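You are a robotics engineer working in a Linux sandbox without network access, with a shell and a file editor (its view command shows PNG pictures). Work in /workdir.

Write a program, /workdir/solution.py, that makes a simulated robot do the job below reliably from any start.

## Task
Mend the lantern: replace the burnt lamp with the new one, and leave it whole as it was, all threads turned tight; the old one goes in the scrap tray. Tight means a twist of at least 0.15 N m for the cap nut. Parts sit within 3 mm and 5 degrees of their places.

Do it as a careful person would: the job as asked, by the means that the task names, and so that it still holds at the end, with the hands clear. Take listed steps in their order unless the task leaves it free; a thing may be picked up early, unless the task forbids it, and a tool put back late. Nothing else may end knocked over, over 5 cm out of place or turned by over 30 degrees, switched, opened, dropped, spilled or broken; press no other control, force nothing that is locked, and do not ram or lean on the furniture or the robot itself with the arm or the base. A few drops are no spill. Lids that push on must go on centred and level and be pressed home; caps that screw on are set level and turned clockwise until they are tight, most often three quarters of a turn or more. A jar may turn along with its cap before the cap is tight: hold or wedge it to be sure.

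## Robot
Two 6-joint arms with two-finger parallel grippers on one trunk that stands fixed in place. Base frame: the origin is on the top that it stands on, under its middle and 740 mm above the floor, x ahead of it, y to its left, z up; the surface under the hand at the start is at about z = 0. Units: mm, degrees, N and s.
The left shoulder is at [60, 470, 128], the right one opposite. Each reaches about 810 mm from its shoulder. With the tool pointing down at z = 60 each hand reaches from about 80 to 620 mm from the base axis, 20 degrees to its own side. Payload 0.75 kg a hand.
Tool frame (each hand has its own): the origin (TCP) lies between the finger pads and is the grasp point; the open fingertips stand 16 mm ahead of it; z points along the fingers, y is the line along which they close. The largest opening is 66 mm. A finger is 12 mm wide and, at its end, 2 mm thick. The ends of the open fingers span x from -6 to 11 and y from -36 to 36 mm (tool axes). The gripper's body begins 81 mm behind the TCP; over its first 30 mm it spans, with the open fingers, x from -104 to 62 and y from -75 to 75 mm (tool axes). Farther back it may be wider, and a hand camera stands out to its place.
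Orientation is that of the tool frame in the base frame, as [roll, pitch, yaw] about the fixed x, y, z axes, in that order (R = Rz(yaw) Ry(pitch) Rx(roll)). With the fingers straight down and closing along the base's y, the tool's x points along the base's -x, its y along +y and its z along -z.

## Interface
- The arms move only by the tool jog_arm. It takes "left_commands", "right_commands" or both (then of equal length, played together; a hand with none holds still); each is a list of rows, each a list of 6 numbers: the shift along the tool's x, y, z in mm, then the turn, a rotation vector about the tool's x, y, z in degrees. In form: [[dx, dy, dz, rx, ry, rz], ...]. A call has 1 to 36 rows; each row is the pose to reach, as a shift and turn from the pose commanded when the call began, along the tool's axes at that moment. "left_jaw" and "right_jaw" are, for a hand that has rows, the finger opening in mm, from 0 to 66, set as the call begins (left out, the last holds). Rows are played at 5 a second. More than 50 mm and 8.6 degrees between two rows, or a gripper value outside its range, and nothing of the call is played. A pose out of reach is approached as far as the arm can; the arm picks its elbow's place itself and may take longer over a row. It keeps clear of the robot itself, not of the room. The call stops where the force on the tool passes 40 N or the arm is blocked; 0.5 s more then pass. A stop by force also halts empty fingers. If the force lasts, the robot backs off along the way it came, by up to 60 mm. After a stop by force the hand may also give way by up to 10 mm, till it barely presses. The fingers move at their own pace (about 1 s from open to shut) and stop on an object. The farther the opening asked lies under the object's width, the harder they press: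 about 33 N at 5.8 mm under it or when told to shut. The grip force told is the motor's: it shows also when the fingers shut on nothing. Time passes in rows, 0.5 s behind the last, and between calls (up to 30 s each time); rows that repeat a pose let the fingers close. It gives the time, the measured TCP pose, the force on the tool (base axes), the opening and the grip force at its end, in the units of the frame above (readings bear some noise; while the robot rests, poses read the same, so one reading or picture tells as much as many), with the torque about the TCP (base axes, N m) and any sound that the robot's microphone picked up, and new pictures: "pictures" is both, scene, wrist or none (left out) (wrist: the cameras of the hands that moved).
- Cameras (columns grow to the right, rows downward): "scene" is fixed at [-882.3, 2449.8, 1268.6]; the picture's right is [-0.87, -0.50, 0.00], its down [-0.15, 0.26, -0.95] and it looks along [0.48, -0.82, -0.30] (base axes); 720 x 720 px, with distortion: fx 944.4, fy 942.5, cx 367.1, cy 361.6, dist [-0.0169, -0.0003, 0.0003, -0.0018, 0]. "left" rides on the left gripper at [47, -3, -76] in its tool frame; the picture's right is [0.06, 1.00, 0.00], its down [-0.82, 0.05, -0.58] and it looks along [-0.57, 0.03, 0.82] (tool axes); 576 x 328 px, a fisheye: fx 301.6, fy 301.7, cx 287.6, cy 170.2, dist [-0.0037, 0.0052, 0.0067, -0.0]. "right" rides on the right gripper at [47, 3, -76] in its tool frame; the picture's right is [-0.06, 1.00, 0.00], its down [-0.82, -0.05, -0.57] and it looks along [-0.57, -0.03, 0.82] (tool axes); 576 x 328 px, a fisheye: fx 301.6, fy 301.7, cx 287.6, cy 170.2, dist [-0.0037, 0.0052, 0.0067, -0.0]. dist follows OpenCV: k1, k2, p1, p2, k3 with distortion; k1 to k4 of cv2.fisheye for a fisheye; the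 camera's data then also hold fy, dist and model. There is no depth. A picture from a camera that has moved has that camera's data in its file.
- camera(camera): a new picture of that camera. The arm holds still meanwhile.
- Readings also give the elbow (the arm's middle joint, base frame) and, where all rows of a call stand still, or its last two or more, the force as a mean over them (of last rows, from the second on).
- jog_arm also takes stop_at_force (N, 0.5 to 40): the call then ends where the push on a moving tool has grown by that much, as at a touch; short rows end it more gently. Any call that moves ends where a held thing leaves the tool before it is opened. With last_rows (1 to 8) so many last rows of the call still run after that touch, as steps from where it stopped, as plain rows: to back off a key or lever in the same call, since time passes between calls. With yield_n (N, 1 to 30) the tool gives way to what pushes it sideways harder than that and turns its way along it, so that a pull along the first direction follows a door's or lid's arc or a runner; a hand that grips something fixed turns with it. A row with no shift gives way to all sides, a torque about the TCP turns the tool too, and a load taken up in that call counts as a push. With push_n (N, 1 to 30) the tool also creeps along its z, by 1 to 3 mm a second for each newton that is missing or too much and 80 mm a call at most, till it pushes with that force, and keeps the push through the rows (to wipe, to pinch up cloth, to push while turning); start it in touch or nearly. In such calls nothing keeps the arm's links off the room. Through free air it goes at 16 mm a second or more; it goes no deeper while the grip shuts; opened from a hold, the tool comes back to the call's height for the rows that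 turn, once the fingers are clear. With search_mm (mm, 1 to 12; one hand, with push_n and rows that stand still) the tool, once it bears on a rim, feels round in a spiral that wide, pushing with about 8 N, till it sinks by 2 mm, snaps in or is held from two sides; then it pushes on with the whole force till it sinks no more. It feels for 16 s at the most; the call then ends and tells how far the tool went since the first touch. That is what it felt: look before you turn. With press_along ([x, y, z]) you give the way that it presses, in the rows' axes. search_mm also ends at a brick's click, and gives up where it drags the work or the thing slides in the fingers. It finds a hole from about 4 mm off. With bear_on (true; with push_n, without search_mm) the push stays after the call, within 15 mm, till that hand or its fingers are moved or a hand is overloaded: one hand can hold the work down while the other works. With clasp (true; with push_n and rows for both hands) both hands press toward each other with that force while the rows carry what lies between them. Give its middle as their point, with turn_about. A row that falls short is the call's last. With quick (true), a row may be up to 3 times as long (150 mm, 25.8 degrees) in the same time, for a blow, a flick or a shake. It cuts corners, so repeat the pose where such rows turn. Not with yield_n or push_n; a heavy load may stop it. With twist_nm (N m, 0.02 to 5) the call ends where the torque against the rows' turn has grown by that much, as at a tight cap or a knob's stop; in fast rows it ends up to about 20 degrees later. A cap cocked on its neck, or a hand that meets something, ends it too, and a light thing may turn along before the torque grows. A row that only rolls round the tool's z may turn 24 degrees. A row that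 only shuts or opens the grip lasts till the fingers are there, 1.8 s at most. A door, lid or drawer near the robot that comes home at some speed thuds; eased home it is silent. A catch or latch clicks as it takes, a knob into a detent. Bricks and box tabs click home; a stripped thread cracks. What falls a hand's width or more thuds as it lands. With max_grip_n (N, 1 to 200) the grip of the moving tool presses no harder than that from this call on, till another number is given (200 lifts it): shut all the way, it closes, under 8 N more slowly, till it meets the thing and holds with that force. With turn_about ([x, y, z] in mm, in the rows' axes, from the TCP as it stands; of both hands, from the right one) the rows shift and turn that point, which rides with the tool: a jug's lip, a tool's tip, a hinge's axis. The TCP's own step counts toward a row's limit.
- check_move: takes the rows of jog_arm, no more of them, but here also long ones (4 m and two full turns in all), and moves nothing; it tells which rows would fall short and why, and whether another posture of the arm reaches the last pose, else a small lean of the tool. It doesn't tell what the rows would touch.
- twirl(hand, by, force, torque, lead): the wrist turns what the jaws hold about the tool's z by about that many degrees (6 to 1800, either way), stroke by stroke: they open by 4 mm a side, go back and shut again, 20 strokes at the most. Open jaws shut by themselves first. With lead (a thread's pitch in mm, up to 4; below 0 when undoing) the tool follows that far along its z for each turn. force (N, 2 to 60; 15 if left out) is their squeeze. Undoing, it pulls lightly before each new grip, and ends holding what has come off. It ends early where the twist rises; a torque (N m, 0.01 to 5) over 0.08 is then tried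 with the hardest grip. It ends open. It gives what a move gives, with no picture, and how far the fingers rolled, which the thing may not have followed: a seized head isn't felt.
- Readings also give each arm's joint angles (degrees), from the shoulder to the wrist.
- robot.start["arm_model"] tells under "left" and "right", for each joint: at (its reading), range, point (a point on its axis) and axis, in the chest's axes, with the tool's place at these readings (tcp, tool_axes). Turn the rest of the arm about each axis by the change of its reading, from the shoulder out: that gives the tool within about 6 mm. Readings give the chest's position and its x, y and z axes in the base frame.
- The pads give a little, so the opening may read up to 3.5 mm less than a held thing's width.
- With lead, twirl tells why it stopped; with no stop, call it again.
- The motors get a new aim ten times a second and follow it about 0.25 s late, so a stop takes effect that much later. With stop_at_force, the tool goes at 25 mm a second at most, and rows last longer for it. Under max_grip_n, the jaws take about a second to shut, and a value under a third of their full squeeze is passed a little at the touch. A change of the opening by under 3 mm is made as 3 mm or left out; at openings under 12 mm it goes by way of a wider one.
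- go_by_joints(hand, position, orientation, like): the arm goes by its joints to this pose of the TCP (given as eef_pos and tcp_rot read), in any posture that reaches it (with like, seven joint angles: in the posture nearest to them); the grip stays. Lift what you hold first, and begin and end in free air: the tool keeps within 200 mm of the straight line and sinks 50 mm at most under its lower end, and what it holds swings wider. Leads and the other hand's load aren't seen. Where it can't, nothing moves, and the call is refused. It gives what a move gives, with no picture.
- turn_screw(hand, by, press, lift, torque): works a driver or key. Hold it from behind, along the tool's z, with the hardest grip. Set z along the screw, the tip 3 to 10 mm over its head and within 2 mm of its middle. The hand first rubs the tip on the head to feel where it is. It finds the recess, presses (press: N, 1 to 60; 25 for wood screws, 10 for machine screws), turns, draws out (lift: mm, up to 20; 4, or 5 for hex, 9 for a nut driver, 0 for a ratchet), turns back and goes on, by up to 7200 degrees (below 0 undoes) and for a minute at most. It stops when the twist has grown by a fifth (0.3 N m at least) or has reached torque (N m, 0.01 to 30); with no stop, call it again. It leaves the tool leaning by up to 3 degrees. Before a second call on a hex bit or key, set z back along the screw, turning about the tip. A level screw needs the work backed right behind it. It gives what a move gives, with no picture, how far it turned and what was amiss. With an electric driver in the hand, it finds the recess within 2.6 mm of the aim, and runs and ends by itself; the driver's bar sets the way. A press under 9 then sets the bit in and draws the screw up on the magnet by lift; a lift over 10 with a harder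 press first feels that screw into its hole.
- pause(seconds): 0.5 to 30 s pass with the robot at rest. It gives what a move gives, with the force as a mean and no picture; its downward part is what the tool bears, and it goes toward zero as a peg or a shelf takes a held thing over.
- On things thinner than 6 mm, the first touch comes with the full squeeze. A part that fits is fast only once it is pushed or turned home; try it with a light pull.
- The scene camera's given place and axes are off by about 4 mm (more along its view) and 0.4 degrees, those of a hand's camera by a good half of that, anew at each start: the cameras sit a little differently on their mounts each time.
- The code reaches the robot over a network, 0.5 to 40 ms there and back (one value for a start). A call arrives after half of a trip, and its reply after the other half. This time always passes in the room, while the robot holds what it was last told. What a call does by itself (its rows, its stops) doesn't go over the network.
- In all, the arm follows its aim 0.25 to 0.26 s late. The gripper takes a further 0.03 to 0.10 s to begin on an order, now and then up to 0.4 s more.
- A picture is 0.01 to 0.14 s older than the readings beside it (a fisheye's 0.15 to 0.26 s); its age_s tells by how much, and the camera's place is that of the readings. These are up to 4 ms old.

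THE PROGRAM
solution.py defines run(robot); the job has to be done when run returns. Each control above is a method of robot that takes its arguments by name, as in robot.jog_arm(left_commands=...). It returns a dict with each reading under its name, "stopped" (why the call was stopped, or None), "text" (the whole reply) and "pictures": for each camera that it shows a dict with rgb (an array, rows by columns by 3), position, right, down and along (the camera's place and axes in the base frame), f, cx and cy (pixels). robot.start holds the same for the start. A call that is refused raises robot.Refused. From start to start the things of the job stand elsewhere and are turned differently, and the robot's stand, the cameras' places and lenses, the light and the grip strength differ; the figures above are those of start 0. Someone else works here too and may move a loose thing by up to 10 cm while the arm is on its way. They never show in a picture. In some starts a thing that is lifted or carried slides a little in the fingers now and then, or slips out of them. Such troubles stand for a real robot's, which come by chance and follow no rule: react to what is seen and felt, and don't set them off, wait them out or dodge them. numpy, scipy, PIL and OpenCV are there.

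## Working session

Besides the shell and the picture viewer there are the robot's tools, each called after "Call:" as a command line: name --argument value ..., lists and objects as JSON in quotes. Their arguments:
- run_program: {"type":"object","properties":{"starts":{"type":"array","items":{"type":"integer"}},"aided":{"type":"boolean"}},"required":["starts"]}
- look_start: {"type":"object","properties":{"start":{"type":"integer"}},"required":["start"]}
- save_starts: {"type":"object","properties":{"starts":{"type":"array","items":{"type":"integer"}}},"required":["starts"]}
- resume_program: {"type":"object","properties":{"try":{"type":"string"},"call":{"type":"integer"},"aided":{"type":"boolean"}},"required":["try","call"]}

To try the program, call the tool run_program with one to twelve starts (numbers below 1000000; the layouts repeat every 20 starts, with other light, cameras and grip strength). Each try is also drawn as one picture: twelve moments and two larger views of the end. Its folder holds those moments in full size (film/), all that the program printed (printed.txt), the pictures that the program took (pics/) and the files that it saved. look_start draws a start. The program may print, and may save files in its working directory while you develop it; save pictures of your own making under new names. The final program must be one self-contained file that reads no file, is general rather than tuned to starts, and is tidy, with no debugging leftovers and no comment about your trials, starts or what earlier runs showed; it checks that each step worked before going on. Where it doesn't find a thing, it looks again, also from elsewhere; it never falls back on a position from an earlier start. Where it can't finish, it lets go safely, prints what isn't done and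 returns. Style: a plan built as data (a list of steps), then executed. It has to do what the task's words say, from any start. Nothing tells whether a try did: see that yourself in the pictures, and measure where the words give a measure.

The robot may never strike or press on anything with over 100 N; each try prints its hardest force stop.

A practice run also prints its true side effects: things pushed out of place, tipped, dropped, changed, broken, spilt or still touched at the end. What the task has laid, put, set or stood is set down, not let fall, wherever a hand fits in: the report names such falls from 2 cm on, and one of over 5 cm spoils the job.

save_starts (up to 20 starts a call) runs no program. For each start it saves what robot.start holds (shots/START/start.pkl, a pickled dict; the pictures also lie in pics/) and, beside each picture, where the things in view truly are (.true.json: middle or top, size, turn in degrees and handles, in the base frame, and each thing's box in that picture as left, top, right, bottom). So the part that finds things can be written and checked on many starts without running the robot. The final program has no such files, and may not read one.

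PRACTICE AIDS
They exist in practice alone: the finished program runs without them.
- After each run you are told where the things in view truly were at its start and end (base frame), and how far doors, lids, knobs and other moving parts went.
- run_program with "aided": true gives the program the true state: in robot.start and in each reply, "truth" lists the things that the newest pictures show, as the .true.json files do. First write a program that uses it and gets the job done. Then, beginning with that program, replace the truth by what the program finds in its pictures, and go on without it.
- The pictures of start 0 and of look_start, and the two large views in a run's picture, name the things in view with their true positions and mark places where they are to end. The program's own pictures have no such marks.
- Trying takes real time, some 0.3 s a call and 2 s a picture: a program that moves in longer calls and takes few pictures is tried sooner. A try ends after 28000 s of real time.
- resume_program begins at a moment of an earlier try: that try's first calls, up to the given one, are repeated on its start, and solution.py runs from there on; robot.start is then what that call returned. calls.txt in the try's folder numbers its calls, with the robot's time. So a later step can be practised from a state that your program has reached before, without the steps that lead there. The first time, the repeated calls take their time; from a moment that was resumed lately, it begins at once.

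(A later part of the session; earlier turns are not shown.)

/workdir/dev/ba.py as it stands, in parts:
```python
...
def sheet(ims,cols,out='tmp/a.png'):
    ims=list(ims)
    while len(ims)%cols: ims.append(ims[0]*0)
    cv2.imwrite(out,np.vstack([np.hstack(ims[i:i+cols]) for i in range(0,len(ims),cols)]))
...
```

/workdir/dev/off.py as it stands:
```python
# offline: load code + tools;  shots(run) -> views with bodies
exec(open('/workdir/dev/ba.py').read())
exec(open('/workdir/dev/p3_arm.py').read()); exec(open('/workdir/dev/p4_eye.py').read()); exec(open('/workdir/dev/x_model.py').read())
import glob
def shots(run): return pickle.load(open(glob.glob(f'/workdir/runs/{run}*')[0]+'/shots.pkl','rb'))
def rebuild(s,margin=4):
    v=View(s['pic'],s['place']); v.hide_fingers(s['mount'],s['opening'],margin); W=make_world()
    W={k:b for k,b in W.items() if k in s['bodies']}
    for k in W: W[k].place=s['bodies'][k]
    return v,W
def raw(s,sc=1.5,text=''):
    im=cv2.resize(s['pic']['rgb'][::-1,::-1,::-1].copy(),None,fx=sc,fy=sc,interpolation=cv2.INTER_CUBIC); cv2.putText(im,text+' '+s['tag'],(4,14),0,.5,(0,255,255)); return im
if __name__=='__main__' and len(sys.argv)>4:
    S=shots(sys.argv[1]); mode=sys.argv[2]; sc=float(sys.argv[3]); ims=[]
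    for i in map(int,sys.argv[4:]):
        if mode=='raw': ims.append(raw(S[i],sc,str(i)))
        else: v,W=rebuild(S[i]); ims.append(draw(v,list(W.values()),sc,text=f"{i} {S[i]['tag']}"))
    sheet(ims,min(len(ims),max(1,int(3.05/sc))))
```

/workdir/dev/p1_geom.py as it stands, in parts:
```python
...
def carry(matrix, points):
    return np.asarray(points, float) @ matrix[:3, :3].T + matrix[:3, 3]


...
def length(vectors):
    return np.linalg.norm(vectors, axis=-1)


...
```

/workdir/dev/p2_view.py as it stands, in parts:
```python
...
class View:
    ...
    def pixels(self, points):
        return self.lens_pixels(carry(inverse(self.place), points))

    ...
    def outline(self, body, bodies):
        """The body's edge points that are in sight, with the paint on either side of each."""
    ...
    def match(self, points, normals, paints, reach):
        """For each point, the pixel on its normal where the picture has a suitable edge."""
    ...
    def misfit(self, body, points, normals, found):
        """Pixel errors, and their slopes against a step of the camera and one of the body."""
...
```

```bash
cd /workdir && python3 - <<'E'
exec(open('dev/off.py').read().split("if __name__")[0])
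for r in ('009','017','018','019'):
    S=shots(r); print(r,[(i,s['tag']) for i,s in enumerate(S)])
ims=[raw(shots(r)[i],0.85,f'{r}/{i}') for r,i in (('009',12),('009',14),('017',10),('017',12),('018',2),('018',7),('019',8),('019',9),('019',4))]
sheet(ims,3)
E
grep -h look runs/019_start4/dbg.txt | tr -s ' ' | cut -c1-260 | head -12; grep -h "look\|break\|stroke" runs/008_start4/dbg.txt | tr -s ' ' | cut -c1-250 | head -19
```

```text
009 [(0, 'ring gripped'), (1, 'ring up'), (2, 'ring parked'), (3, 'ring parked'), (4, 'ring parked'), (5, 'ring parked'), (6, 'no ring'), (7, 'no ring'), (8, 'no ring'), (9, 'no ring'), (10, 'tube gripped'), (11, 'tube up'), (12, 'tube parked'), (13, 'tube parked'), (14, 'tube parked'), (15, 'tube parked'), (16, 'no tube'), (17, 'no tube'), (18, 'no tube'), (19, 'no tube'), (20, 'over lamp')]
017 [(0, 'cal'), (1, 'cal'), (2, 'cal'), (3, 'cal'), (4, 'cal'), (5, 'near'), (6, 'hold'), (7, 'press'), (8, 'after'), (9, 'lamp up'), (10, 'over tray'), (11, 'in tray'), (12, 'in tray'), (13, 'socket'), (14, 'socket'), (15, 'socket'), (16, 'over new')]
018 [(0, 'base'), (1, 'before'), (2, 'lifted'), (3, 'hover'), (4, 'in'), (5, 'base'), (6, 'before'), (7, 'lifted'), (8, 'hover'), (9, 'in'), (10, 'base'), (11, 'before'), (12, 'lifted'), (13, 'hover'), (14, 'in'), (15, 'base'), (16, 'before'), (17, 'lifted'), (18, 'hover'), (19, 'in'), (20, 'hood on'), (21, 'before'), (22, 'lifted'), (23, 'hover'), (24, 'in')]
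019 [(0, 'in'), (1, 'base'), (2, 'before'), (3, 'lifted'), (4, 'hover'), (5, 'in'), (6, 'hood on'), (7, 'before'), (8, 'lifted'), (9, 'hover'), (10, 'in'), (11, 'stroke'), (12, 'stroke'), (13, 'stroke'), (14, 'stroke'), (15, 'stroke'), (16, 'stroke')]
#509 look 0 in [ 0.08 0.01 0.01 -0. 0.03 -0.01] {'board': (0.29, 16)}
#516 look 1 base [-0.07 -0.04 -0.07 -0.02 0. -0.02] {'board': (0.76, 149), 'base': (0.91, 20), 'ring2': (0.81, 129), 'tube': (0.95, 49)} ('base', array([-0.76, 0.35, 0.02, 0.13, -0.06, 0.12])) ('ring2', array([-0.2 , -0.55, 73.02, 0.09, -0.03, 0.11])) ('tube',
#519 look 2 before [ 0.03 0.14 -0.13 0.02 0.04 0.02] {'board': (0.69, 54), 'hood': (0.99, 96)} ('hood', array([108.26, 337.97, 13.97, 0.02, -0.03, 0.04]))
#527 look 3 lifted [-0. 0.01 0. -0. 0. 0. ] {'hood': (0.99, 80)} ('hood', array([106.39, 338.54, 31.93, 0.35, -0.17, 0.02]))
#531 look 4 hover [ 0. 0. -0.01 0. 0. 0. ] {'hood': (0.86, 80)} ('hood', array([ -0.05, 0.29, 123.13, -0.01, -0.6 , -0.04]))
#545 look 5 in [0. 0. 0. 0. 0. 0.] {'board': (0.0, 16)}
#550 look 6 hood on [-0.05 -0.05 0.02 0.03 -0.03 -0.01] {'board': (0.75, 123), 'base': (0.81, 7), 'hood': (0.93, 78), 'burnt': (0.0, 22)} ('base', array([-0.66, 0.49, 0.02, 0.13, -0.05, 0.2 ])) ('hood', array([ -0.87, -0.11, 101.03, 0.12, -0.05, 0.03]))
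#553 look 7 before [-0.01 0.22 0.04 -0.03 0.01 -0.01] {'board': (0.83, 132), 'nutA': (0.4, 43)} ('nutA', array([-76.17, 111.71, 13.95, 0. , -0. , -0. ]))
#561 look 8 lifted [-0.01 0.02 -0. -0. -0. 0. ] {'nutA': (0.32, 29)} ('nutA', array([-76.25, 113.1 , 34.19, 0.31, -0.55, -0.4 ]))
#565 look 9 hover [-0. 0. 0.03 -0. 0. 0. ] {'nutA': (0.49, 28)} ('nutA', array([ -1.98, 47.31, 137.3 , 0.33, -0.22, 0.13]))
#574 look 10 in [ 0.11 -0.01 -0.01 0. 0.02 0.03] {'board': (0.59, 103)}
#585 look 11 stroke [ 0. -0.01 0.01 0.01 0. 0. ] {'board': (0.08, 62)}
#4 look 0 cal [-0.15 -3.28 3.84 -1.5 1.03 1.04] {'board': (0.65, 279), 'base': (0.92, 25), 'hood': (0.96, 71), 'nutA': (0.9, 24), 'nutB': (0.87, 24), 'lamp': (0.81, 20)}
#7 look 1 cal [ 0. 0.41 0.27 0.06 0.09 -0.1 ] {'board': (0.78, 288), 'base': (0.5, 27), 'ring1': (1.0, 3), 'hood': (0.45, 36), 'nutB': (0.47, 34), 'lamp': (0.84, 31)}
#11 look 2 cal [-0.25 -0.02 -0.59 0.07 0.25 0.06] {'board': (0.8, 235), 'base': (0.95, 23), 'hood': (0.98, 76), 'nutA': (0.87, 31), 'nutB': (0.93, 37)}
#14 look 3 cal [ 0.21 -0.36 -0.28 -0.04 -0.06 0.08] {'board': (0.73, 282), 'base': (0.51, 29), 'ring1': (0.94, 8), 'hood': (0.88, 42), 'nutA': (0.76, 35), 'lamp': (0.5, 22)}
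#18 look 4 cal [-0.11 -0.12 -0.36 0.08 -0. 0.01] {'board': (0.71, 155), 'base': (0.5, 29), 'ring1': (0.83, 5), 'ring2': (0.97, 3), 'hood': (0.73, 68), 'nutA': (0.83, 39), 'nutB': (0.76, 11), 'lamp': (0.22, 22)}
#22 look 5 cal [ 0.2 -0.63 0.07 -0.03 -0.12 -0.11] {'board': (0.64, 189), 'base': (0.18, 30), 'hood': (0.92, 69), 'nutA': (0.31, 34), 'nutB': (0.41, 25), 'lamp': (0.9, 5)}
#25 look 6 cal [-0.05 -0.04 -0.21 0.02 -0.04 0.01] {'board': (0.78, 290), 'base': (0.39, 29), 'hood': (0.89, 86), 'nutA': (0.59, 30), 'nutB': (0.69, 25), 'lamp': (0.59, 19)}
#27 look 7 above nut [-0.06 -0.08 -0.13 0.02 -0.01 0.05] {'board': (0.64, 109), 'base': (0.53, 26), 'ring1': (0.65, 10), 'hood': (0.94, 62), 'nutA': (0.53, 47), 'nutB': (0.58, 31), 'lamp': (0.5, 10)} ('nutA', array([ 0.1 , 48. , 115.05, 0. , -0. , -0
#36 break t 52.1 tool [ -0.91 48.84 137.98 0.32 -0.35 150.31] F [-1.5, 2.0, 0.2] T [-0.18, -0.04, -0.01] w 20.1 30.3 lag [-0.06 -0.07 -0.17 0.05 -0.12 -0.37]
#37 break t 52.8 tool [ -1.61 49.15 137.97 0.41 -0.45 153.12] F [-2.9, 3.6, 0.5] T [-0.1, -0.21, 0.01] w 19.8 29.6 lag [-0.1 -0.04 -0.21 0.03 -0.25 -0.22]
#38 break t 53.5 tool [ -1.62 49.06 137.96 0.52 -0.33 155.62] F [-2.3, 2.1, 0.1] T [-0.13, -0.17, -0.07] w 19.6 30.0 lag [-0.03 -0.03 -0.22 -0.12 -0.22 0.39]
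#40 stroke 0 [137.96 138.87 138.87] 19.6 [-0.9, 1.1, 2.5] [ -0.31 49.85 138.87 0.46 -0.47 106.51]
#46 stroke 1 [138.86 139.68 139.68] 19.4 [0.7, 0.7, 1.6] [ -0.02 47.92 139.68 0.15 -0.14 106.2 ]
#53 stroke 2 [141.89 142.4 142.39] 19.4 [-1.8, 1.7, 0.9] [ 0.4 47.51 142.39 0.02 -0.08 106.11]
#59 stroke 3 [142.2 142.9 142.8] 19.4 [2.7, -2.6, 4.9] [ 0.4 47.81 142.8 0.05 -0.17 106.22]
#67 stroke 4 [142.31 142.91 142.91] 19.4 [-0.2, 1.2, -0.4] [ 0.21 48.01 142.91 -0.05 -0.2 106.11]
#73 stroke 5 [142.91 143.61 143.6 ] 19.4 [-1.5, 1.8, -0.3] [ 0.41 47.4 143.6 -0.11 -0. 106.31]
#79 stroke 6 [143.31 143.71 147.92] 19.4 [-0.8, 0.6, -4.6] [ -0.44 48.61 147.92 0.15 -0.55 106.55]
#86 look 8 nut down [-0.23 0.3 0.03 -0.09 -0.03 -0.01] {'board': (0.88, 131), 'base': (0.35, 15), 'ring1': (0.99, 3), 'ring2': (0.61, 6), 'nutA': (0.28, 45)} ('nutA', array([-76.37, 111.34, 13.97, -0. , -0. , -0. ]))
```

View /workdir/tmp/a.png

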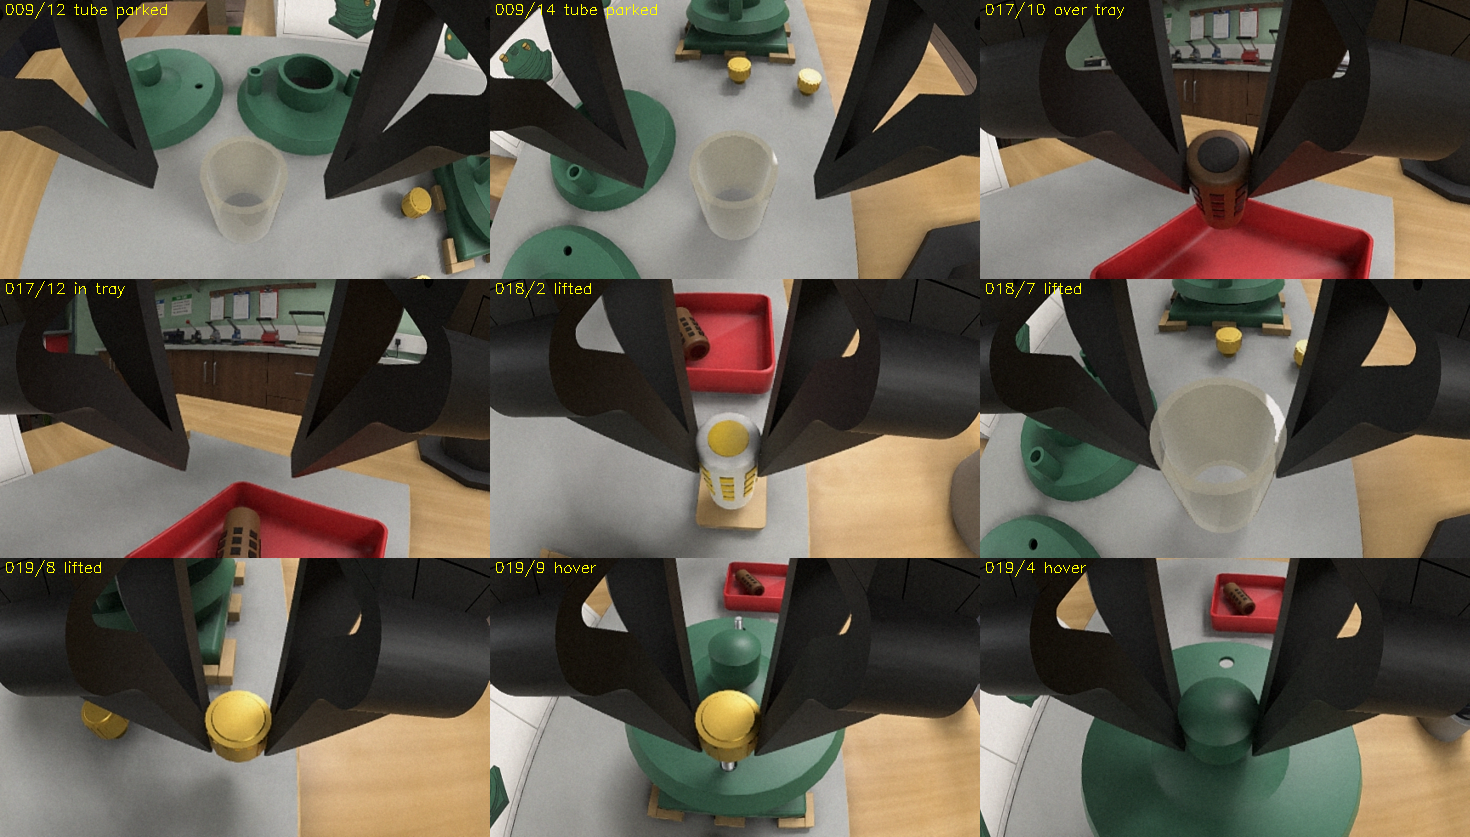

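```bash
cd /workdir && cat dev/ba.py dev/g5.py
```

```text
# offline tools: geometry bundle adjustment
import pickle, sys, json
exec(open('/workdir/dev/p1_geom.py').read()); exec(open('/workdir/dev/p2_view.py').read())
np.set_printoptions(precision=2, suppress=True, linewidth=200)
def tcp_of(r,h='left'):
    T=np.eye(4); T[:3,:3]=Rotation.from_euler('xyz',r[h+'_tcp_rot'],degrees=True).as_matrix(); T[:3,3]=r[h+'_eef_pos']; return T
def cam_of(p):
    T=np.eye(4); T[:3,:3]=Rotation.from_matrix(np.c_[p['right'],p['down'],p['along']]).as_matrix(); T[:3,3]=p['position']; return T
def mkview(r,h='left',margin=8):
    p=r['pictures'][h]; v=View(p,cam_of(p)); v.nom=v.place.copy(); v.r=r; v.tcp=tcp_of(r,h)
    v.paints=v.paints.astype(np.float16)
    v.hide_fingers(inverse(v.tcp)@v.nom,r[h+'_grip_width'],margin); return v
def fit(view,bodies,use,priors,reaches=(30,30,20,12,6,3)):
    # priors: {obj:(mean,sigma6)}
    objs=list(priors); n=6*len(objs)
    for reach in reaches:
        O=[(b,)+view.outline(b,bodies) for b in use]; O=[o for o in O if len(o[1])]
        for it in range(2):
            M=[view.match(carry(b.place,p),nm,pa,reach) for b,p,nm,pa,w in O]
            for it2 in range(3):
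                H=np.zeros((n,n)); g=np.zeros(n); st={}
                for (b,p,nm,pa,w),(f,q) in zip(O,M):
                    e,Jc,Jb=view.misfit(b,p,nm,f); J=np.zeros((len(e),n))
                    for k,o in enumerate(objs):
                        if o is view: J[:,6*k:6*k+6]=Jc
                        if o is b: J[:,6*k:6*k+6]=Jb
                    s=max(0.5,reach/5); ww=w*q*np.where(pa[0]==pa[1],0.5*(reach<=6),1)/(1+(e/s)**2)/(2*s)**2
                    H+=J.T@(J*ww[:,None]); g+=J.T@(ww*e); d=pa[0]!=pa[1]
                    st[b.name]=(round(float((w*q*(abs(e)<1.2))[d].sum()/max(w[d].sum(),1e-6)),2),int(w[d].sum()))
                for k,o in enumerate(objs):
                    m,sg=priors[o]; W=1/np.array(sg,float)**2; H[6*k:6*k+6,6*k:6*k+6]+=np.diag(W); g[6*k:6*k+6]+=W*step_between(o.place,m)
                d=np.linalg.solve(H,g)
                for k,o in enumerate(objs): o.place=stepped(o.place,d[6*k:6*k+6])
    view.H=H
    return st
def draw(view,bodies,sc=1.5,crop=None,text=''):
    im=view.rgb[:,:,::-1].astype(np.uint8).copy(); im=cv2.resize(im,None,fx=sc,fy=sc,interpolation=cv2.INTER_CUBIC)
    cs,_=cv2.findContours(cv2.resize(view.free,None,fx=sc,fy=sc).astype(np.uint8),cv2.RETR_LIST,cv2.CHAIN_APPROX_NONE); cv2.drawContours(im,cs,-1,(255,128,0),1)
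    for b in bodies:
        p,nm,pa,w=view.outline(b,bodies)
        if not len(p): continue
        for u,a in zip(view.pixels(carry(b.place,p)),pa.T):
            cv2.circle(im,tuple((((u+.5)*sc-.5)*16).astype(int).tolist()),12,(255,0,255) if a[0]!=a[1] else (0,255,255),-1,cv2.LINE_AA,4)
    if crop is not None:
        u=(view.pixels(np.array(crop[0],float))*sc); im=cv2.getRectSubPix(im,crop[1],(float(int(u[0]))+.5,float(int(u[1]))+.5))
    im=im[::-1,::-1].copy(); cv2.putText(im,text,(4,14),0,.5,(0,255,255)); return im
def sheet(ims,cols,out='tmp/a.png'):
    ims=list(ims)
    while len(ims)%cols: ims.append(ims[0]*0)
    cv2.imwrite(out,np.vstack([np.hstack(ims[i:i+cols]) for i in range(0,len(ims),cols)]))
def adjust(views,make,P,keys,iters=3,reach=3,sig=3.0,damp=.01):
    # make(P,view)->bodies ; views carry own pose; Schur complement on the cameras
    P0=dict(P)
    for it in range(iters):
        n=len(keys); A=np.zeros((n,n)); a=np.zeros(n); keep=[]; E=[]; cache={}
        for v in views:
            kind=getattr(v,'kind',0)
            if kind not in cache: cache[kind]=(make(P,v),[make({**P,k:P[k]+1e-3},v) for k in keys])
            B,Bk=cache[kind]; eye=v.place[:3,3]; JJ=[];ee=[];WW=[]
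            for i,b in enumerate(B):
                p,nm,pa,w=v.outline(b,B)
                if not len(p): continue
                f,q=v.match(carry(b.place,p),nm,pa,reach); e,Jc,Jb=v.misfit(b,p,nm,f)
                allp=b.edges(eye)[0]; d={x.tobytes():j for j,x in enumerate(allp)}; idx=[d[x.tobytes()] for x in p]
                gw=Jb[:,:3]@b.place[:3,:3].T; pw=carry(b.place,p)
                Jp=np.array([((carry(bk[i].place,bk[i].edges(eye)[0][idx])-pw)*gw).sum(1)*1e3 for bk in Bk]).T
                JJ.append(np.c_[Jc,Jp]); ee.append(e); WW.append(w*q*np.where(pa[0]==pa[1],.5,1)/(1+(e/max(.5,reach/5))**2))
            if not JJ: continue
            J=np.vstack(JJ); e=np.concatenate(ee); W=np.concatenate(WW); H=J.T@(J*W[:,None]); g=J.T@(W*e); E.append(e[W>0.01])
            Hi=np.linalg.inv(H[:6,:6]+np.eye(6)*damp); A+=H[6:,6:]-H[6:,:6]@Hi@H[:6,6:]; a+=g[6:]-H[6:,:6]@Hi@g[:6]; keep.append((v,Hi,H[:6,6:],g[:6]))
        A+=np.eye(n)/sig**2; d=np.linalg.solve(A,a)
        for k,x in zip(keys,d): P[k]+=float(x)
        for v,Hi,Hc,g in keep: v.place=stepped(v.place,Hi@(g-Hc@d))
    s=np.sqrt(np.diag(np.linalg.inv(A)))
    print('median err',np.median(abs(np.concatenate(E))).round(3),' '.join('%s=%.2f(%.2f)'%(k,P[k],x) for k,x in zip(keys,s)))
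exec(open('dev/off.py').read().split("if __name__")[0])
A=shots('008');B=shots('009');C=shots('010')
views=[]
for S,idx,kind in ((A,range(11,15),0),(A,range(17,27),1),(B,list(range(2,10)),2),(B,range(12,21),3),(C,(10,11,12,13,14,15),4)):
    for i in idx:
        s=S[i]; v=View(s['pic'],s['place']); v.hide_fingers(s['mount'],s['opening'],4); v.kind=kind; v.paints=v.paints.astype(np.float16); views.append(v)
P=dict(rr=64.4,rz=0.,sr=57.2,sz=13.4,co=27,ci=23,ct=39,so=6,si=3.8,st=39,sy=48,rodr=3,rodz=124,rodtop=126,tipr=2,hole=3.8,hr=70.8,hz=1.4,hsr=63.6,hsz=13.5,cone=29.8,kr=12.9,kz0=27,kz1=44.7,
 to=22,ti=19,th=71,lr=11.3,lz=61,ltop=63,ltr=9,dr=6.7,bz=33.5,nx=-55,ny=-125,nr=11,nz0=8.8,nz1=21.6,ntr=10,ntop=22.6,tw=55,tt=42,tx=-25,ty=-260,
 h0x=0,h0y=0,h0a=0,h1x=109,h1y=338,h1a=0,r2x=0,r2y=-.5,r2a=0,rpx=109,rpy=188,rpa=5,rqx=109,rqy=188,rqa=5,t1x=0,t1y=0,t2x=0,t2y=0,tpx=-10,tpy=239,r1x=0,r1y=0,r1a=0,bx=0,by=0,ba=0,ax=-76,ay=112,cx=-7,cy=100)
def make(P,v):
    globals().update({'_'+k:x for k,x in P.items()}); k=v.kind
    rods=[(0,_sy),(0,-_sy)]
    ring=[Turned(GREEN,[(_ci,11),(56,11),(_rr,_rz),(_sr,_sz),(_co,_sz),(_co,_ct),(_ci,_ct),(_ci,11)],soft=(0,1))]+[Turned(GREEN,[(_so,_sz),(_so,_st),(_si,_st)],at=a) for a in rods]+[Turned(-1,[(_si,_st),(_si,14)],at=a,soft=(0,1)) for a in rods]
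    hood=[Turned(GREEN,[(0,_hz),(_hr,_hz),(_hsr,_hsz),(_cone,_hsz),(_kr,_kz0),(_kr,_kz1),(0,50)])]+[Turned(-1,[(_hole,_hsz+.02),(0,_hsz+.02)],at=a) for a in rods]
    base=[Block(GREEN,(-58.9,58.9),(-58.9,58.9),(14,31.6)),Turned(GREEN,[(56,30),(56,40),(0,40)],soft=(0,1))]+[Turned(STEEL,[(_rodr,40),(_rodr,_rodz),(_tipr,_rodtop),(0,_rodtop)],at=a) for a in rods]
    tube=[Turned(WHITE,[(_ti,0),(_to,0),(_to,_th),(_ti,_th),(_ti,0)],soft=(0,4))]
    lamp=lambda a,b:[Turned(a,[(_lr,8),(_lr,_lz),(_ltr,_ltop),(_dr,_ltop)],soft=(0,)),Turned(b,[(_dr,_ltop),(0,_ltop)],soft=(0,))]
    nut=[Turned(BRASS,[(0,0),(6.6,0),(6.6,_nz0),(_nr,_nz0),(_nr,_nz1),(_ntr,_ntop),(0,_ntop)])]
    L=[Body('board',board_shapes(),upright()),Body('new',lamp(WHITE,BRASS),upright(_nx,_ny,19)),Body('tray',[Block(RED,(-_tw,_tw),(-_tw,_tw),(14,_tt))],upright(_tx,_ty)),Body('nutA',nut,upright(_ax,_ay,14)),Body('nutB',nut,upright(_cx,_cy,14))]
    if k==4: return L
    L+=[Body('base',base,upright(_bx,_by,0,_ba)),Body('r1',ring,upright(_r1x,_r1y,45,_r1a)),Body('burnt',lamp(WOOD,STEEL),upright(_bx,_by,_bz))]
    L+=[Body('hood',hood,upright(_h0x,_h0y,101,_h0a) if k==0 else upright(_h1x,_h1y,14,_h1a))]
    L+=[Body('r2',ring,upright(_r2x,_r2y,73,_r2a) if k<2 else upright(_rpx,_rpy,14,_rpa) if k==2 else upright(_rqx,_rqy,14,_rqa))]
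    L+=[Body('tube',tube,upright(_t1x,_t1y,40.5) if k<2 else upright(_t2x,_t2y,40.5) if k==2 else upright(_tpx,_tpy,14))]
    return L
poses=list(P)[list(P).index('h0x'):]
adjust(views,make,P,poses,1,8,damp=1e5)
adjust(views,make,P,list(P),2,4,damp=1e5)
adjust(views,make,P,list(P),2,3,damp=np.array([50,50,50,500,500,500]))
sheet([draw(views[i],make(P,views[i]),1.5) for i in (6,9,15,23,30,36)],2)
```

```bash
cd /workdir && cat > tmp/z.py <<'E'
exec(open('dev/off.py').read().split("if __name__")[0])
ims=[]
for r,i,n in (('008',7,'nutA'),('019',7,'nutA'),('019',9,'nutA'),('008',4,'nutA'),('008',1,'nutB'),('019',7,'nutB')):
    s=shots(r)[i]; v,W=rebuild(s); c=v.pixels(carry(W[n].place,(0,0,14))); d=length(W[n].place[:3,3]-v.place[:3,3]); R=int(300*20/d); sc=360/(2*R)
    M=np.array([[-sc,0,180+sc*c[0]],[0,-sc,180+sc*c[1]]]); im=cv2.warpAffine(s['pic']['rgb'][...,::-1].copy(),M,(360,360),flags=cv2.INTER_CUBIC)
    pts,nr,pa,de=v.outline(W[n],list(W.values()))
    for p,a in zip(v.pixels(carry(W[n].place,pts)),pa.T): q=M@np.r_[p,1]; cv2.circle(im,(int(round(q[0])),int(round(q[1]))),1,(0,0,255) if a[0]!=a[1] else (255,0,0),-1)
    ims.append(im)
sheet(ims,3)
E
python3 tmp/z.py
```

```text
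(no output)
```

View /workdir/tmp/a.png

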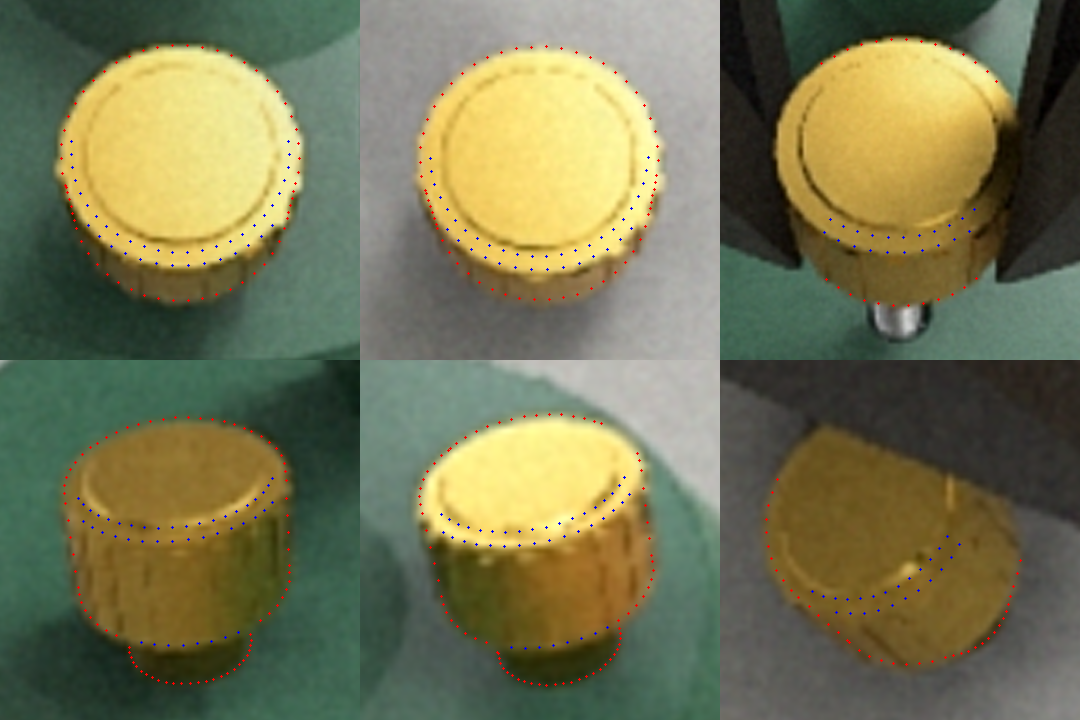

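```bash
cd /workdir && cat > tmp/z.py <<'E'
exec(open('dev/off.py').read().split("if __name__")[0])
for r,i,n in (('008',7,'nutA'),('019',7,'nutA'),('019',8,'nutA'),('019',9,'nutA'),('008',5,'nutA'),('008',1,'hood'),('008',4,'lamp'),('008',5,'base')):
    s=shots(r)[i]; v,W=rebuild(s)
    pts,nr,pa,de=v.outline(W[n],list(W.values())); f,q=v.match(carry(W[n].place,pts),nr,pa,3); e=v.misfit(W[n],pts,nr,f)[0]; c=pa[0]!=pa[1]
    own=W[n].shapes[0].paint; sg=np.where(pa[0]==own,-1,1)[:,None]
    px=v.pixels(carry(W[n].place,pts)); ins=np.rint(px+2.5*sg*nr).astype(int); out=np.rint(px-2.5*sg*nr).astype(int); oth=np.where(pa[0]==own,pa[1],pa[0])
    print(r,i,n,'q',q[c].mean().round(2),'e<1.3',(abs(e[c])<1.3).mean().round(2),'out err',np.median(-e[c]*sg[c,0]).round(2),'in',v.paints[own,ins[c,1],ins[c,0]].mean().round(2),'out',v.paints[oth[c],out[c,1],out[c,0]].mean().round(2),v.rgb[ins[c,1],ins[c,0]][::12].astype(int).tolist(),v.rgb[out[c,1],out[c,0]][::12].astype(int).tolist())
E
python3 tmp/z.py
```

```text
008 7 nutA q 0.54 e<1.3 0.92 out err 0.07 in 0.61 out 0.81 [[118, 99, 39], [99, 89, 48], [243, 238, 160], [240, 236, 153], [231, 197, 94], [242, 234, 158]] [[42, 62, 49], [53, 68, 54], [103, 120, 100], [60, 79, 60], [75, 99, 83], [122, 135, 105]]
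019 7 nutA q 0.44 e<1.3 0.72 out err -0.02 in 0.41 out 0.99 [[231, 192, 99], [138, 112, 72], [254, 246, 162], [253, 245, 161], [241, 203, 97], [250, 245, 158]] [[107, 103, 97], [105, 102, 96], [169, 164, 149], [180, 177, 175], [145, 143, 140], [172, 168, 153]]
019 8 nutA q 0.32 e<1.3 0.7 out err 0.12 in 0.35 out 1.0 [[104, 82, 46], [242, 230, 136], [227, 189, 89]] [[147, 137, 127], [177, 173, 170], [108, 104, 103]]
019 9 nutA q 0.52 e<1.3 0.92 out err 0.32 in 0.65 out 0.71 [[86, 76, 36], [244, 230, 135], [232, 193, 91]] [[83, 113, 94], [111, 132, 115], [26, 44, 32]]
008 5 nutA q 0.33 e<1.3 0.64 out err 0.51 in 0.57 out 0.75 [[66, 60, 21], [120, 100, 47], [118, 96, 35], [255, 248, 162], [253, 250, 190], [246, 239, 194], [138, 110, 50]] [[40, 53, 41], [42, 56, 43], [77, 95, 83], [110, 138, 118], [118, 145, 126], [75, 101, 79], [115, 136, 115]]
008 1 hood q 0.45 e<1.3 0.51 out err 0.49 in 0.74 out 0.53 [[67, 103, 83], [90, 125, 99], [114, 135, 125], [121, 136, 101], [126, 152, 138], [68, 88, 74]] [[179, 160, 126], [178, 180, 173], [219, 212, 207], [188, 190, 184], [209, 203, 194], [214, 209, 201]]
008 4 lamp q 0.63 e<1.3 0.52 out err 0.77 in 0.81 out 0.6 [[162, 162, 144], [246, 242, 238], [255, 244, 214], [221, 218, 211], [245, 240, 233], [141, 130, 89], [187, 179, 162], [191, 172, 122]] [[173, 168, 134], [148, 42, 39], [224, 72, 75], [245, 225, 88], [242, 222, 90], [90, 83, 78], [211, 182, 136], [75, 57, 39]]
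008 5 base q 0.3 e<1.3 0.49 out err -0.02 in 0.96 out 0.42 [[42, 61, 45], [36, 55, 45], [48, 70, 54], [40, 54, 44]] [[44, 42, 36], [58, 57, 55], [62, 64, 60], [14, 15, 11]]
```

```bash
cd /workdir && df -h . | tail -1; du -sh runs; ls runs/019_start4/pics | head -8; ls runs/019_start4/pics | wc -l; python3 - <<'E'
import pickle
S=pickle.load(open('runs/019_start4/shots.pkl','rb')); print([s['call'] for s in S]); print({k:v for k,v in S[0]['pic'].items() if k!='rgb'})
L=pickle.load(open('runs/019_start4/log.pkl','rb')); print(L[-2][2]['text']); print([k for k in L[-2][2]])
E
grep -h "turn" runs/020_start4/dbg.txt | tr -s ' ' | sed 's/lag.* / /; s/ t [0-9.]* tool//' | cut -c1-130 | head -42; grep -h ">>" runs/01[789]*/dbg.txt | cut -c1-160 | sed 's/^#[0-9]* *//' | sort | uniq -c | sort -rn | head
```

```text
/dev/vda        252G  1.9G   80G   3% /
365M	runs
544_left.json
544_left.png
554_left.json
554_left.png
556_left.json
556_left.png
562_left.json
562_left.png
52
[509, 516, 519, 527, 531, 545, 550, 553, 561, 565, 574, 585, 596, 609, 620, 630, 640]
{'position': array([286.9, 155.4, 185.2]), 'right': array([ 0.9965,  0.0804, -0.0241]), 'down': array([ 0.0795, -0.8123,  0.5778]), 'along': array([ 0.0269, -0.5777, -0.8158]), 'f': 301.6, 'cx': 287.6, 'cy': 170.2, 'fy': 301.7, 'dist': array([-0.0037,  0.0052,  0.0067, -0.    ]), 'model': 'fisheye', 'age_s': 0.202}
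time_s: 948.9
left_eef_pos: [287.7, 158.2, 139.0]
left_tcp_rot: [178.4, -0.3, -72.9]
left_contact_force: [0.3, -1.1, 0.5]
left_torque: [0.05, 0.02, -0.01]
left_grip_width: 30.4
left_finger_force: 0.1
left_joint angles: [53.0, 7.4, 0.0, 97.9, 1.7, 74.9, 159.6]
left_elbow: [118.8, 392.1, 418.0]
right_eef_pos: [246.7, -343.9, 257.4]
right_tcp_rot: [178.0, -1.5, -117.3]
right_contact_force: [-0.2, -1.0, -0.3]
right_torque: [0.02, 0.02, 0.02]
right_grip_width: 30.0
right_finger_force: 0.0
right_joint angles: [33.2, -23.5, 0.0, 107.7, 1.0, 98.1, -29.5]
right_elbow: [4.9, -506.0, 427.1]
left joints allow a turn about the tool's z of: [330.0, -10.0]
chest position: [-0.1, 0.2, 128.1]
chest axes: [[1.0, 0.0, 0.0], [0.0, 1.0, 0.0], [0.0, 0.0, 1.0]]
['stopped', 'text', 'time_s', 'left_eef_pos', 'left_tcp_rot', 'left_contact_force', 'left_torque', 'left_grip_width', 'left_finger_force', 'left_joint angles', 'left_elbow', 'right_eef_pos', 'right_tcp_rot', 'right_contact_force', 'right_torque', 'right_grip_width', 'right_finger_force', 'right_joint angles', 'right_elbow', "left joints allow a turn about the tool's z of", 'chest position', 'chest axes', 'truth']
#642 turn 0 [ -0.7 48.47 138.6 0.18 -0.25 -52.81] F [1.6, -1.9, -0.3] T [0.1, 0.15, 0.05] w 19.4 29.9  -0.67]
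#644 turn -60 [ -0.8 48.37 138.5 0.21 -0.25 -113.02] F [0.9, 0.3, -0.3] T [-0.1, -0.16, 0.02] w 19.4 29.9  -0.49]
#646 turn -100 [ -0.7 48.26 138.31 0.2 -0.32 -152.81] F [-0.7, 0.6, -2.4] T [-0.27, -0.18, 0.05] w 19.4 30.1  -0.76]
#648 turn -115 [ -0.61 48.27 138.3 0.34 -0.22 -168.1 ] F [0.0, -0.7, -0.4] T [0.1, -0.12, 0.02] w 19.4 29.7  -0.33]
#650 turn -120 [ -0.71 48.27 138.3 0.29 -0.26 -172.9 ] F [-1.5, 1.5, -3.7] T [-0.34, -0.04, 0.07] w 19.4 30.3  -0.59]
#652 turn -125 [ -0.71 48.27 138.3 0.36 -0.3 -178. ] F [-2.1, 2.0, -3.8] T [-0.16, -0.24, 0.1] w 19.4 30.3  -0.47]
#654 turn -130 [ -0.7 48.37 138.31 0.32 -0.34 177. ] F [-1.6, 1.7, -3.2] T [-0.19, -0.19, 0.09] w 19.4 30.0  -0.51]
#656 turn -135 [ -0.7 48.37 138.31 0.29 -0.35 172.5 ] F [0.8, -0.8, -1.3] T [-0.17, 0.03, 0.15] w 19.4 30.2  -1.03]
#658 turn -140 [ -0.7 48.36 138.31 0.26 -0.36 167.6 ] F [-0.9, 0.7, -0.8] T [-0.12, 0.1, 0.18] w 19.4 30.0  -1.15]
#660 turn -145 [ -0.61 48.38 138.29 0.51 -0.24 162.61] F [0.4, -1.6, 0.6] T [0.05, 0.01, 0.17] w 19.4 29.6  -0.94]
#662 turn -150 [ -0.71 48.37 138.3 0.38 -0.3 157.91] F [-1.4, 1.1, 0.5] T [-0.23, -0.04, 0.25] w 19.4 29.9  -1.35]
#664 turn -155 [ -0.71 48.47 138.3 0.39 -0.3 153.31] F [1.3, -2.9, 0.2] T [0.08, 0.15, 0.24] w 19.4 30.4  -1.74]
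#666 turn -160 [ -0.6 48.47 138.31 0.28 -0.33 148.5 ] F [2.1, -3.1, 2.4] T [0.12, 0.17, 0.28] w 19.4 29.8  -2.01]
#668 turn -165 [ -0.6 48.47 138.3 0.39 -0.37 144.11] F [-2.3, 1.1, -5.7] T [-0.23, -0.05, 0.38] w 19.6 29.7  -2.55]
#670 turn -170 [ -0.51 48.47 138.3 0.36 -0.3 139.2 ] F [1.9, -4.5, -0.2] T [0.15, 0.18, 0.4] w 19.6 29.7  -2.63]
#677 turn 98 [ -0.81 48.06 138.52 0.18 -0.31 46.69] F [-0.7, 0.0, -0.1] T [-0.11, 0.07, 0.26] w 19.8 30.1  -2.24]
#679 turn 96 [ -1.01 47.86 138.52 0.19 -0.34 45.29] F [-2.5, 1.1, 0.2] T [-0.13, -0.04, 0.4] w 19.9 30.0  -2.89]
#681 turn 94 [ -1.41 47.86 138.52 0.15 -0.32 42.89] F [-1.9, 0.5, -1.3] T [-0.19, -0.12, 0.36] w 20.1 29.9  -2.55]
#683 turn 92 [ -1.81 47.67 138.51 0.26 -0.32 40.39] F [0.1, -2.1, 0.0] T [-0.14, -0.13, 0.36] w 20.3 29.6  -2.05]
#685 turn 90 [ -1.91 47.26 138.61 0.22 -0.3 38.29] F [0.1, -1.8, 2.7] T [-0.11, -0.03, 0.33] w 20.3 29.9  -2.01]
#687 turn 88 [ -2.2 47.16 138.61 0.24 -0.34 36.39] F [0.0, -0.9, -0.6] T [-0.12, -0.15, 0.3] w 20.5 29.9  -2.16]
#689 turn 86 [ -2.5 46.96 138.52 0.21 -0.31 34.19] F [-1.0, -0.8, -0.6] T [-0.15, -0.16, 0.23] w 20.5 30.3  -2.02]
#691 turn 84 [ -3. 46.86 138.52 0.24 -0.38 31.59] F [-2.0, -0.8, -0.3] T [-0.18, -0.12, 0.18] w 20.3 30.2  ]
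#693 turn 82 [ -3.79 46.87 138.62 0.27 -0.45 28.79] F [-0.5, -1.2, 0.4] T [-0.16, -0.09, 0.12] w 20.1 29.6  ]
#695 turn 80 [ -4.19 46.77 138.51 0.39 -0.47 26.29] F [0.9, -4.3, 4.3] T [0.19, 0.05, 0.04] w 19.8 30.2  ]
#697 turn 78 [ -4.39 46.87 138.51 0.36 -0.42 24.89] F [-1.0, -2.2, 4.3] T [0.02, -0.03, 0.08] w 19.8 30.3  -0.91]
#699 turn 72 [ -5.68 47.1 138.39 0.7 -0.5 18.79] F [-3.0, 0.4, 3.6] T [-0.07, -0.14, 0.12] w 19.2 29.8  -0.76]
#701 turn 66 [ -6.68 47.11 138.47 0.91 -0.53 13.5 ] F [-5.8, 3.8, 0.8] T [-0.15, -0.17, 0.19] w 18.8 29.5  -1.46]
#703 turn 60 [ -7.37 47.52 138.38 0.94 -0.66 7.3 ] F [-1.5, -0.4, 6.4] T [0.11, 0.18, 0.18] w 18.4 30.0  -1.36]
#705 turn 54 [ -7.76 48.02 138.28 0.97 -0.79 1.5 ] F [-4.8, 3.6, 6.3] T [0.0, -0.01, 0.16] w 17.9 29.9  ]
#707 turn 48 [ -8.63 49.13 138.3 1.06 -1.27 -5.6 ] F [-6.5, 7.8, 5.0] T [-0.11, -0.02, 0.04] w 16.5 29.5  -0.67]
#709 turn 42 [ -9.32 50.25 138.48 1.36 -1.36 -11.3 ] F [-7.7, 5.2, 7.3] T [0.09, -0.06, 0.12] w 15.4 30.3  -0.82]
#711 turn 36 [ -9.71 51.16 138.49 1.44 -1.54 -16.8 ] F [-7.8, 6.5, 8.2] T [0.15, 0.15, 0.24] w 14.6 30.3  -1.32]
#713 turn 30 [ -9.71 52.16 138.79 1.31 -1.44 -22.39] F [-8.2, 8.2, 8.8] T [0.14, 0.15, 0.28] w 14.1 29.8  -1.68]
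#715 turn 24 [ -9.77 55.18 138.91 1.46 -1.99 -29.49] F [-14.3, 17.1, 11.1] T [-0.19, -0.17, 0.07] w 7.8 29.8  -0.49]
      1 >> jog_arm heard: snap
      1 >> jog_arm heard: pop
```

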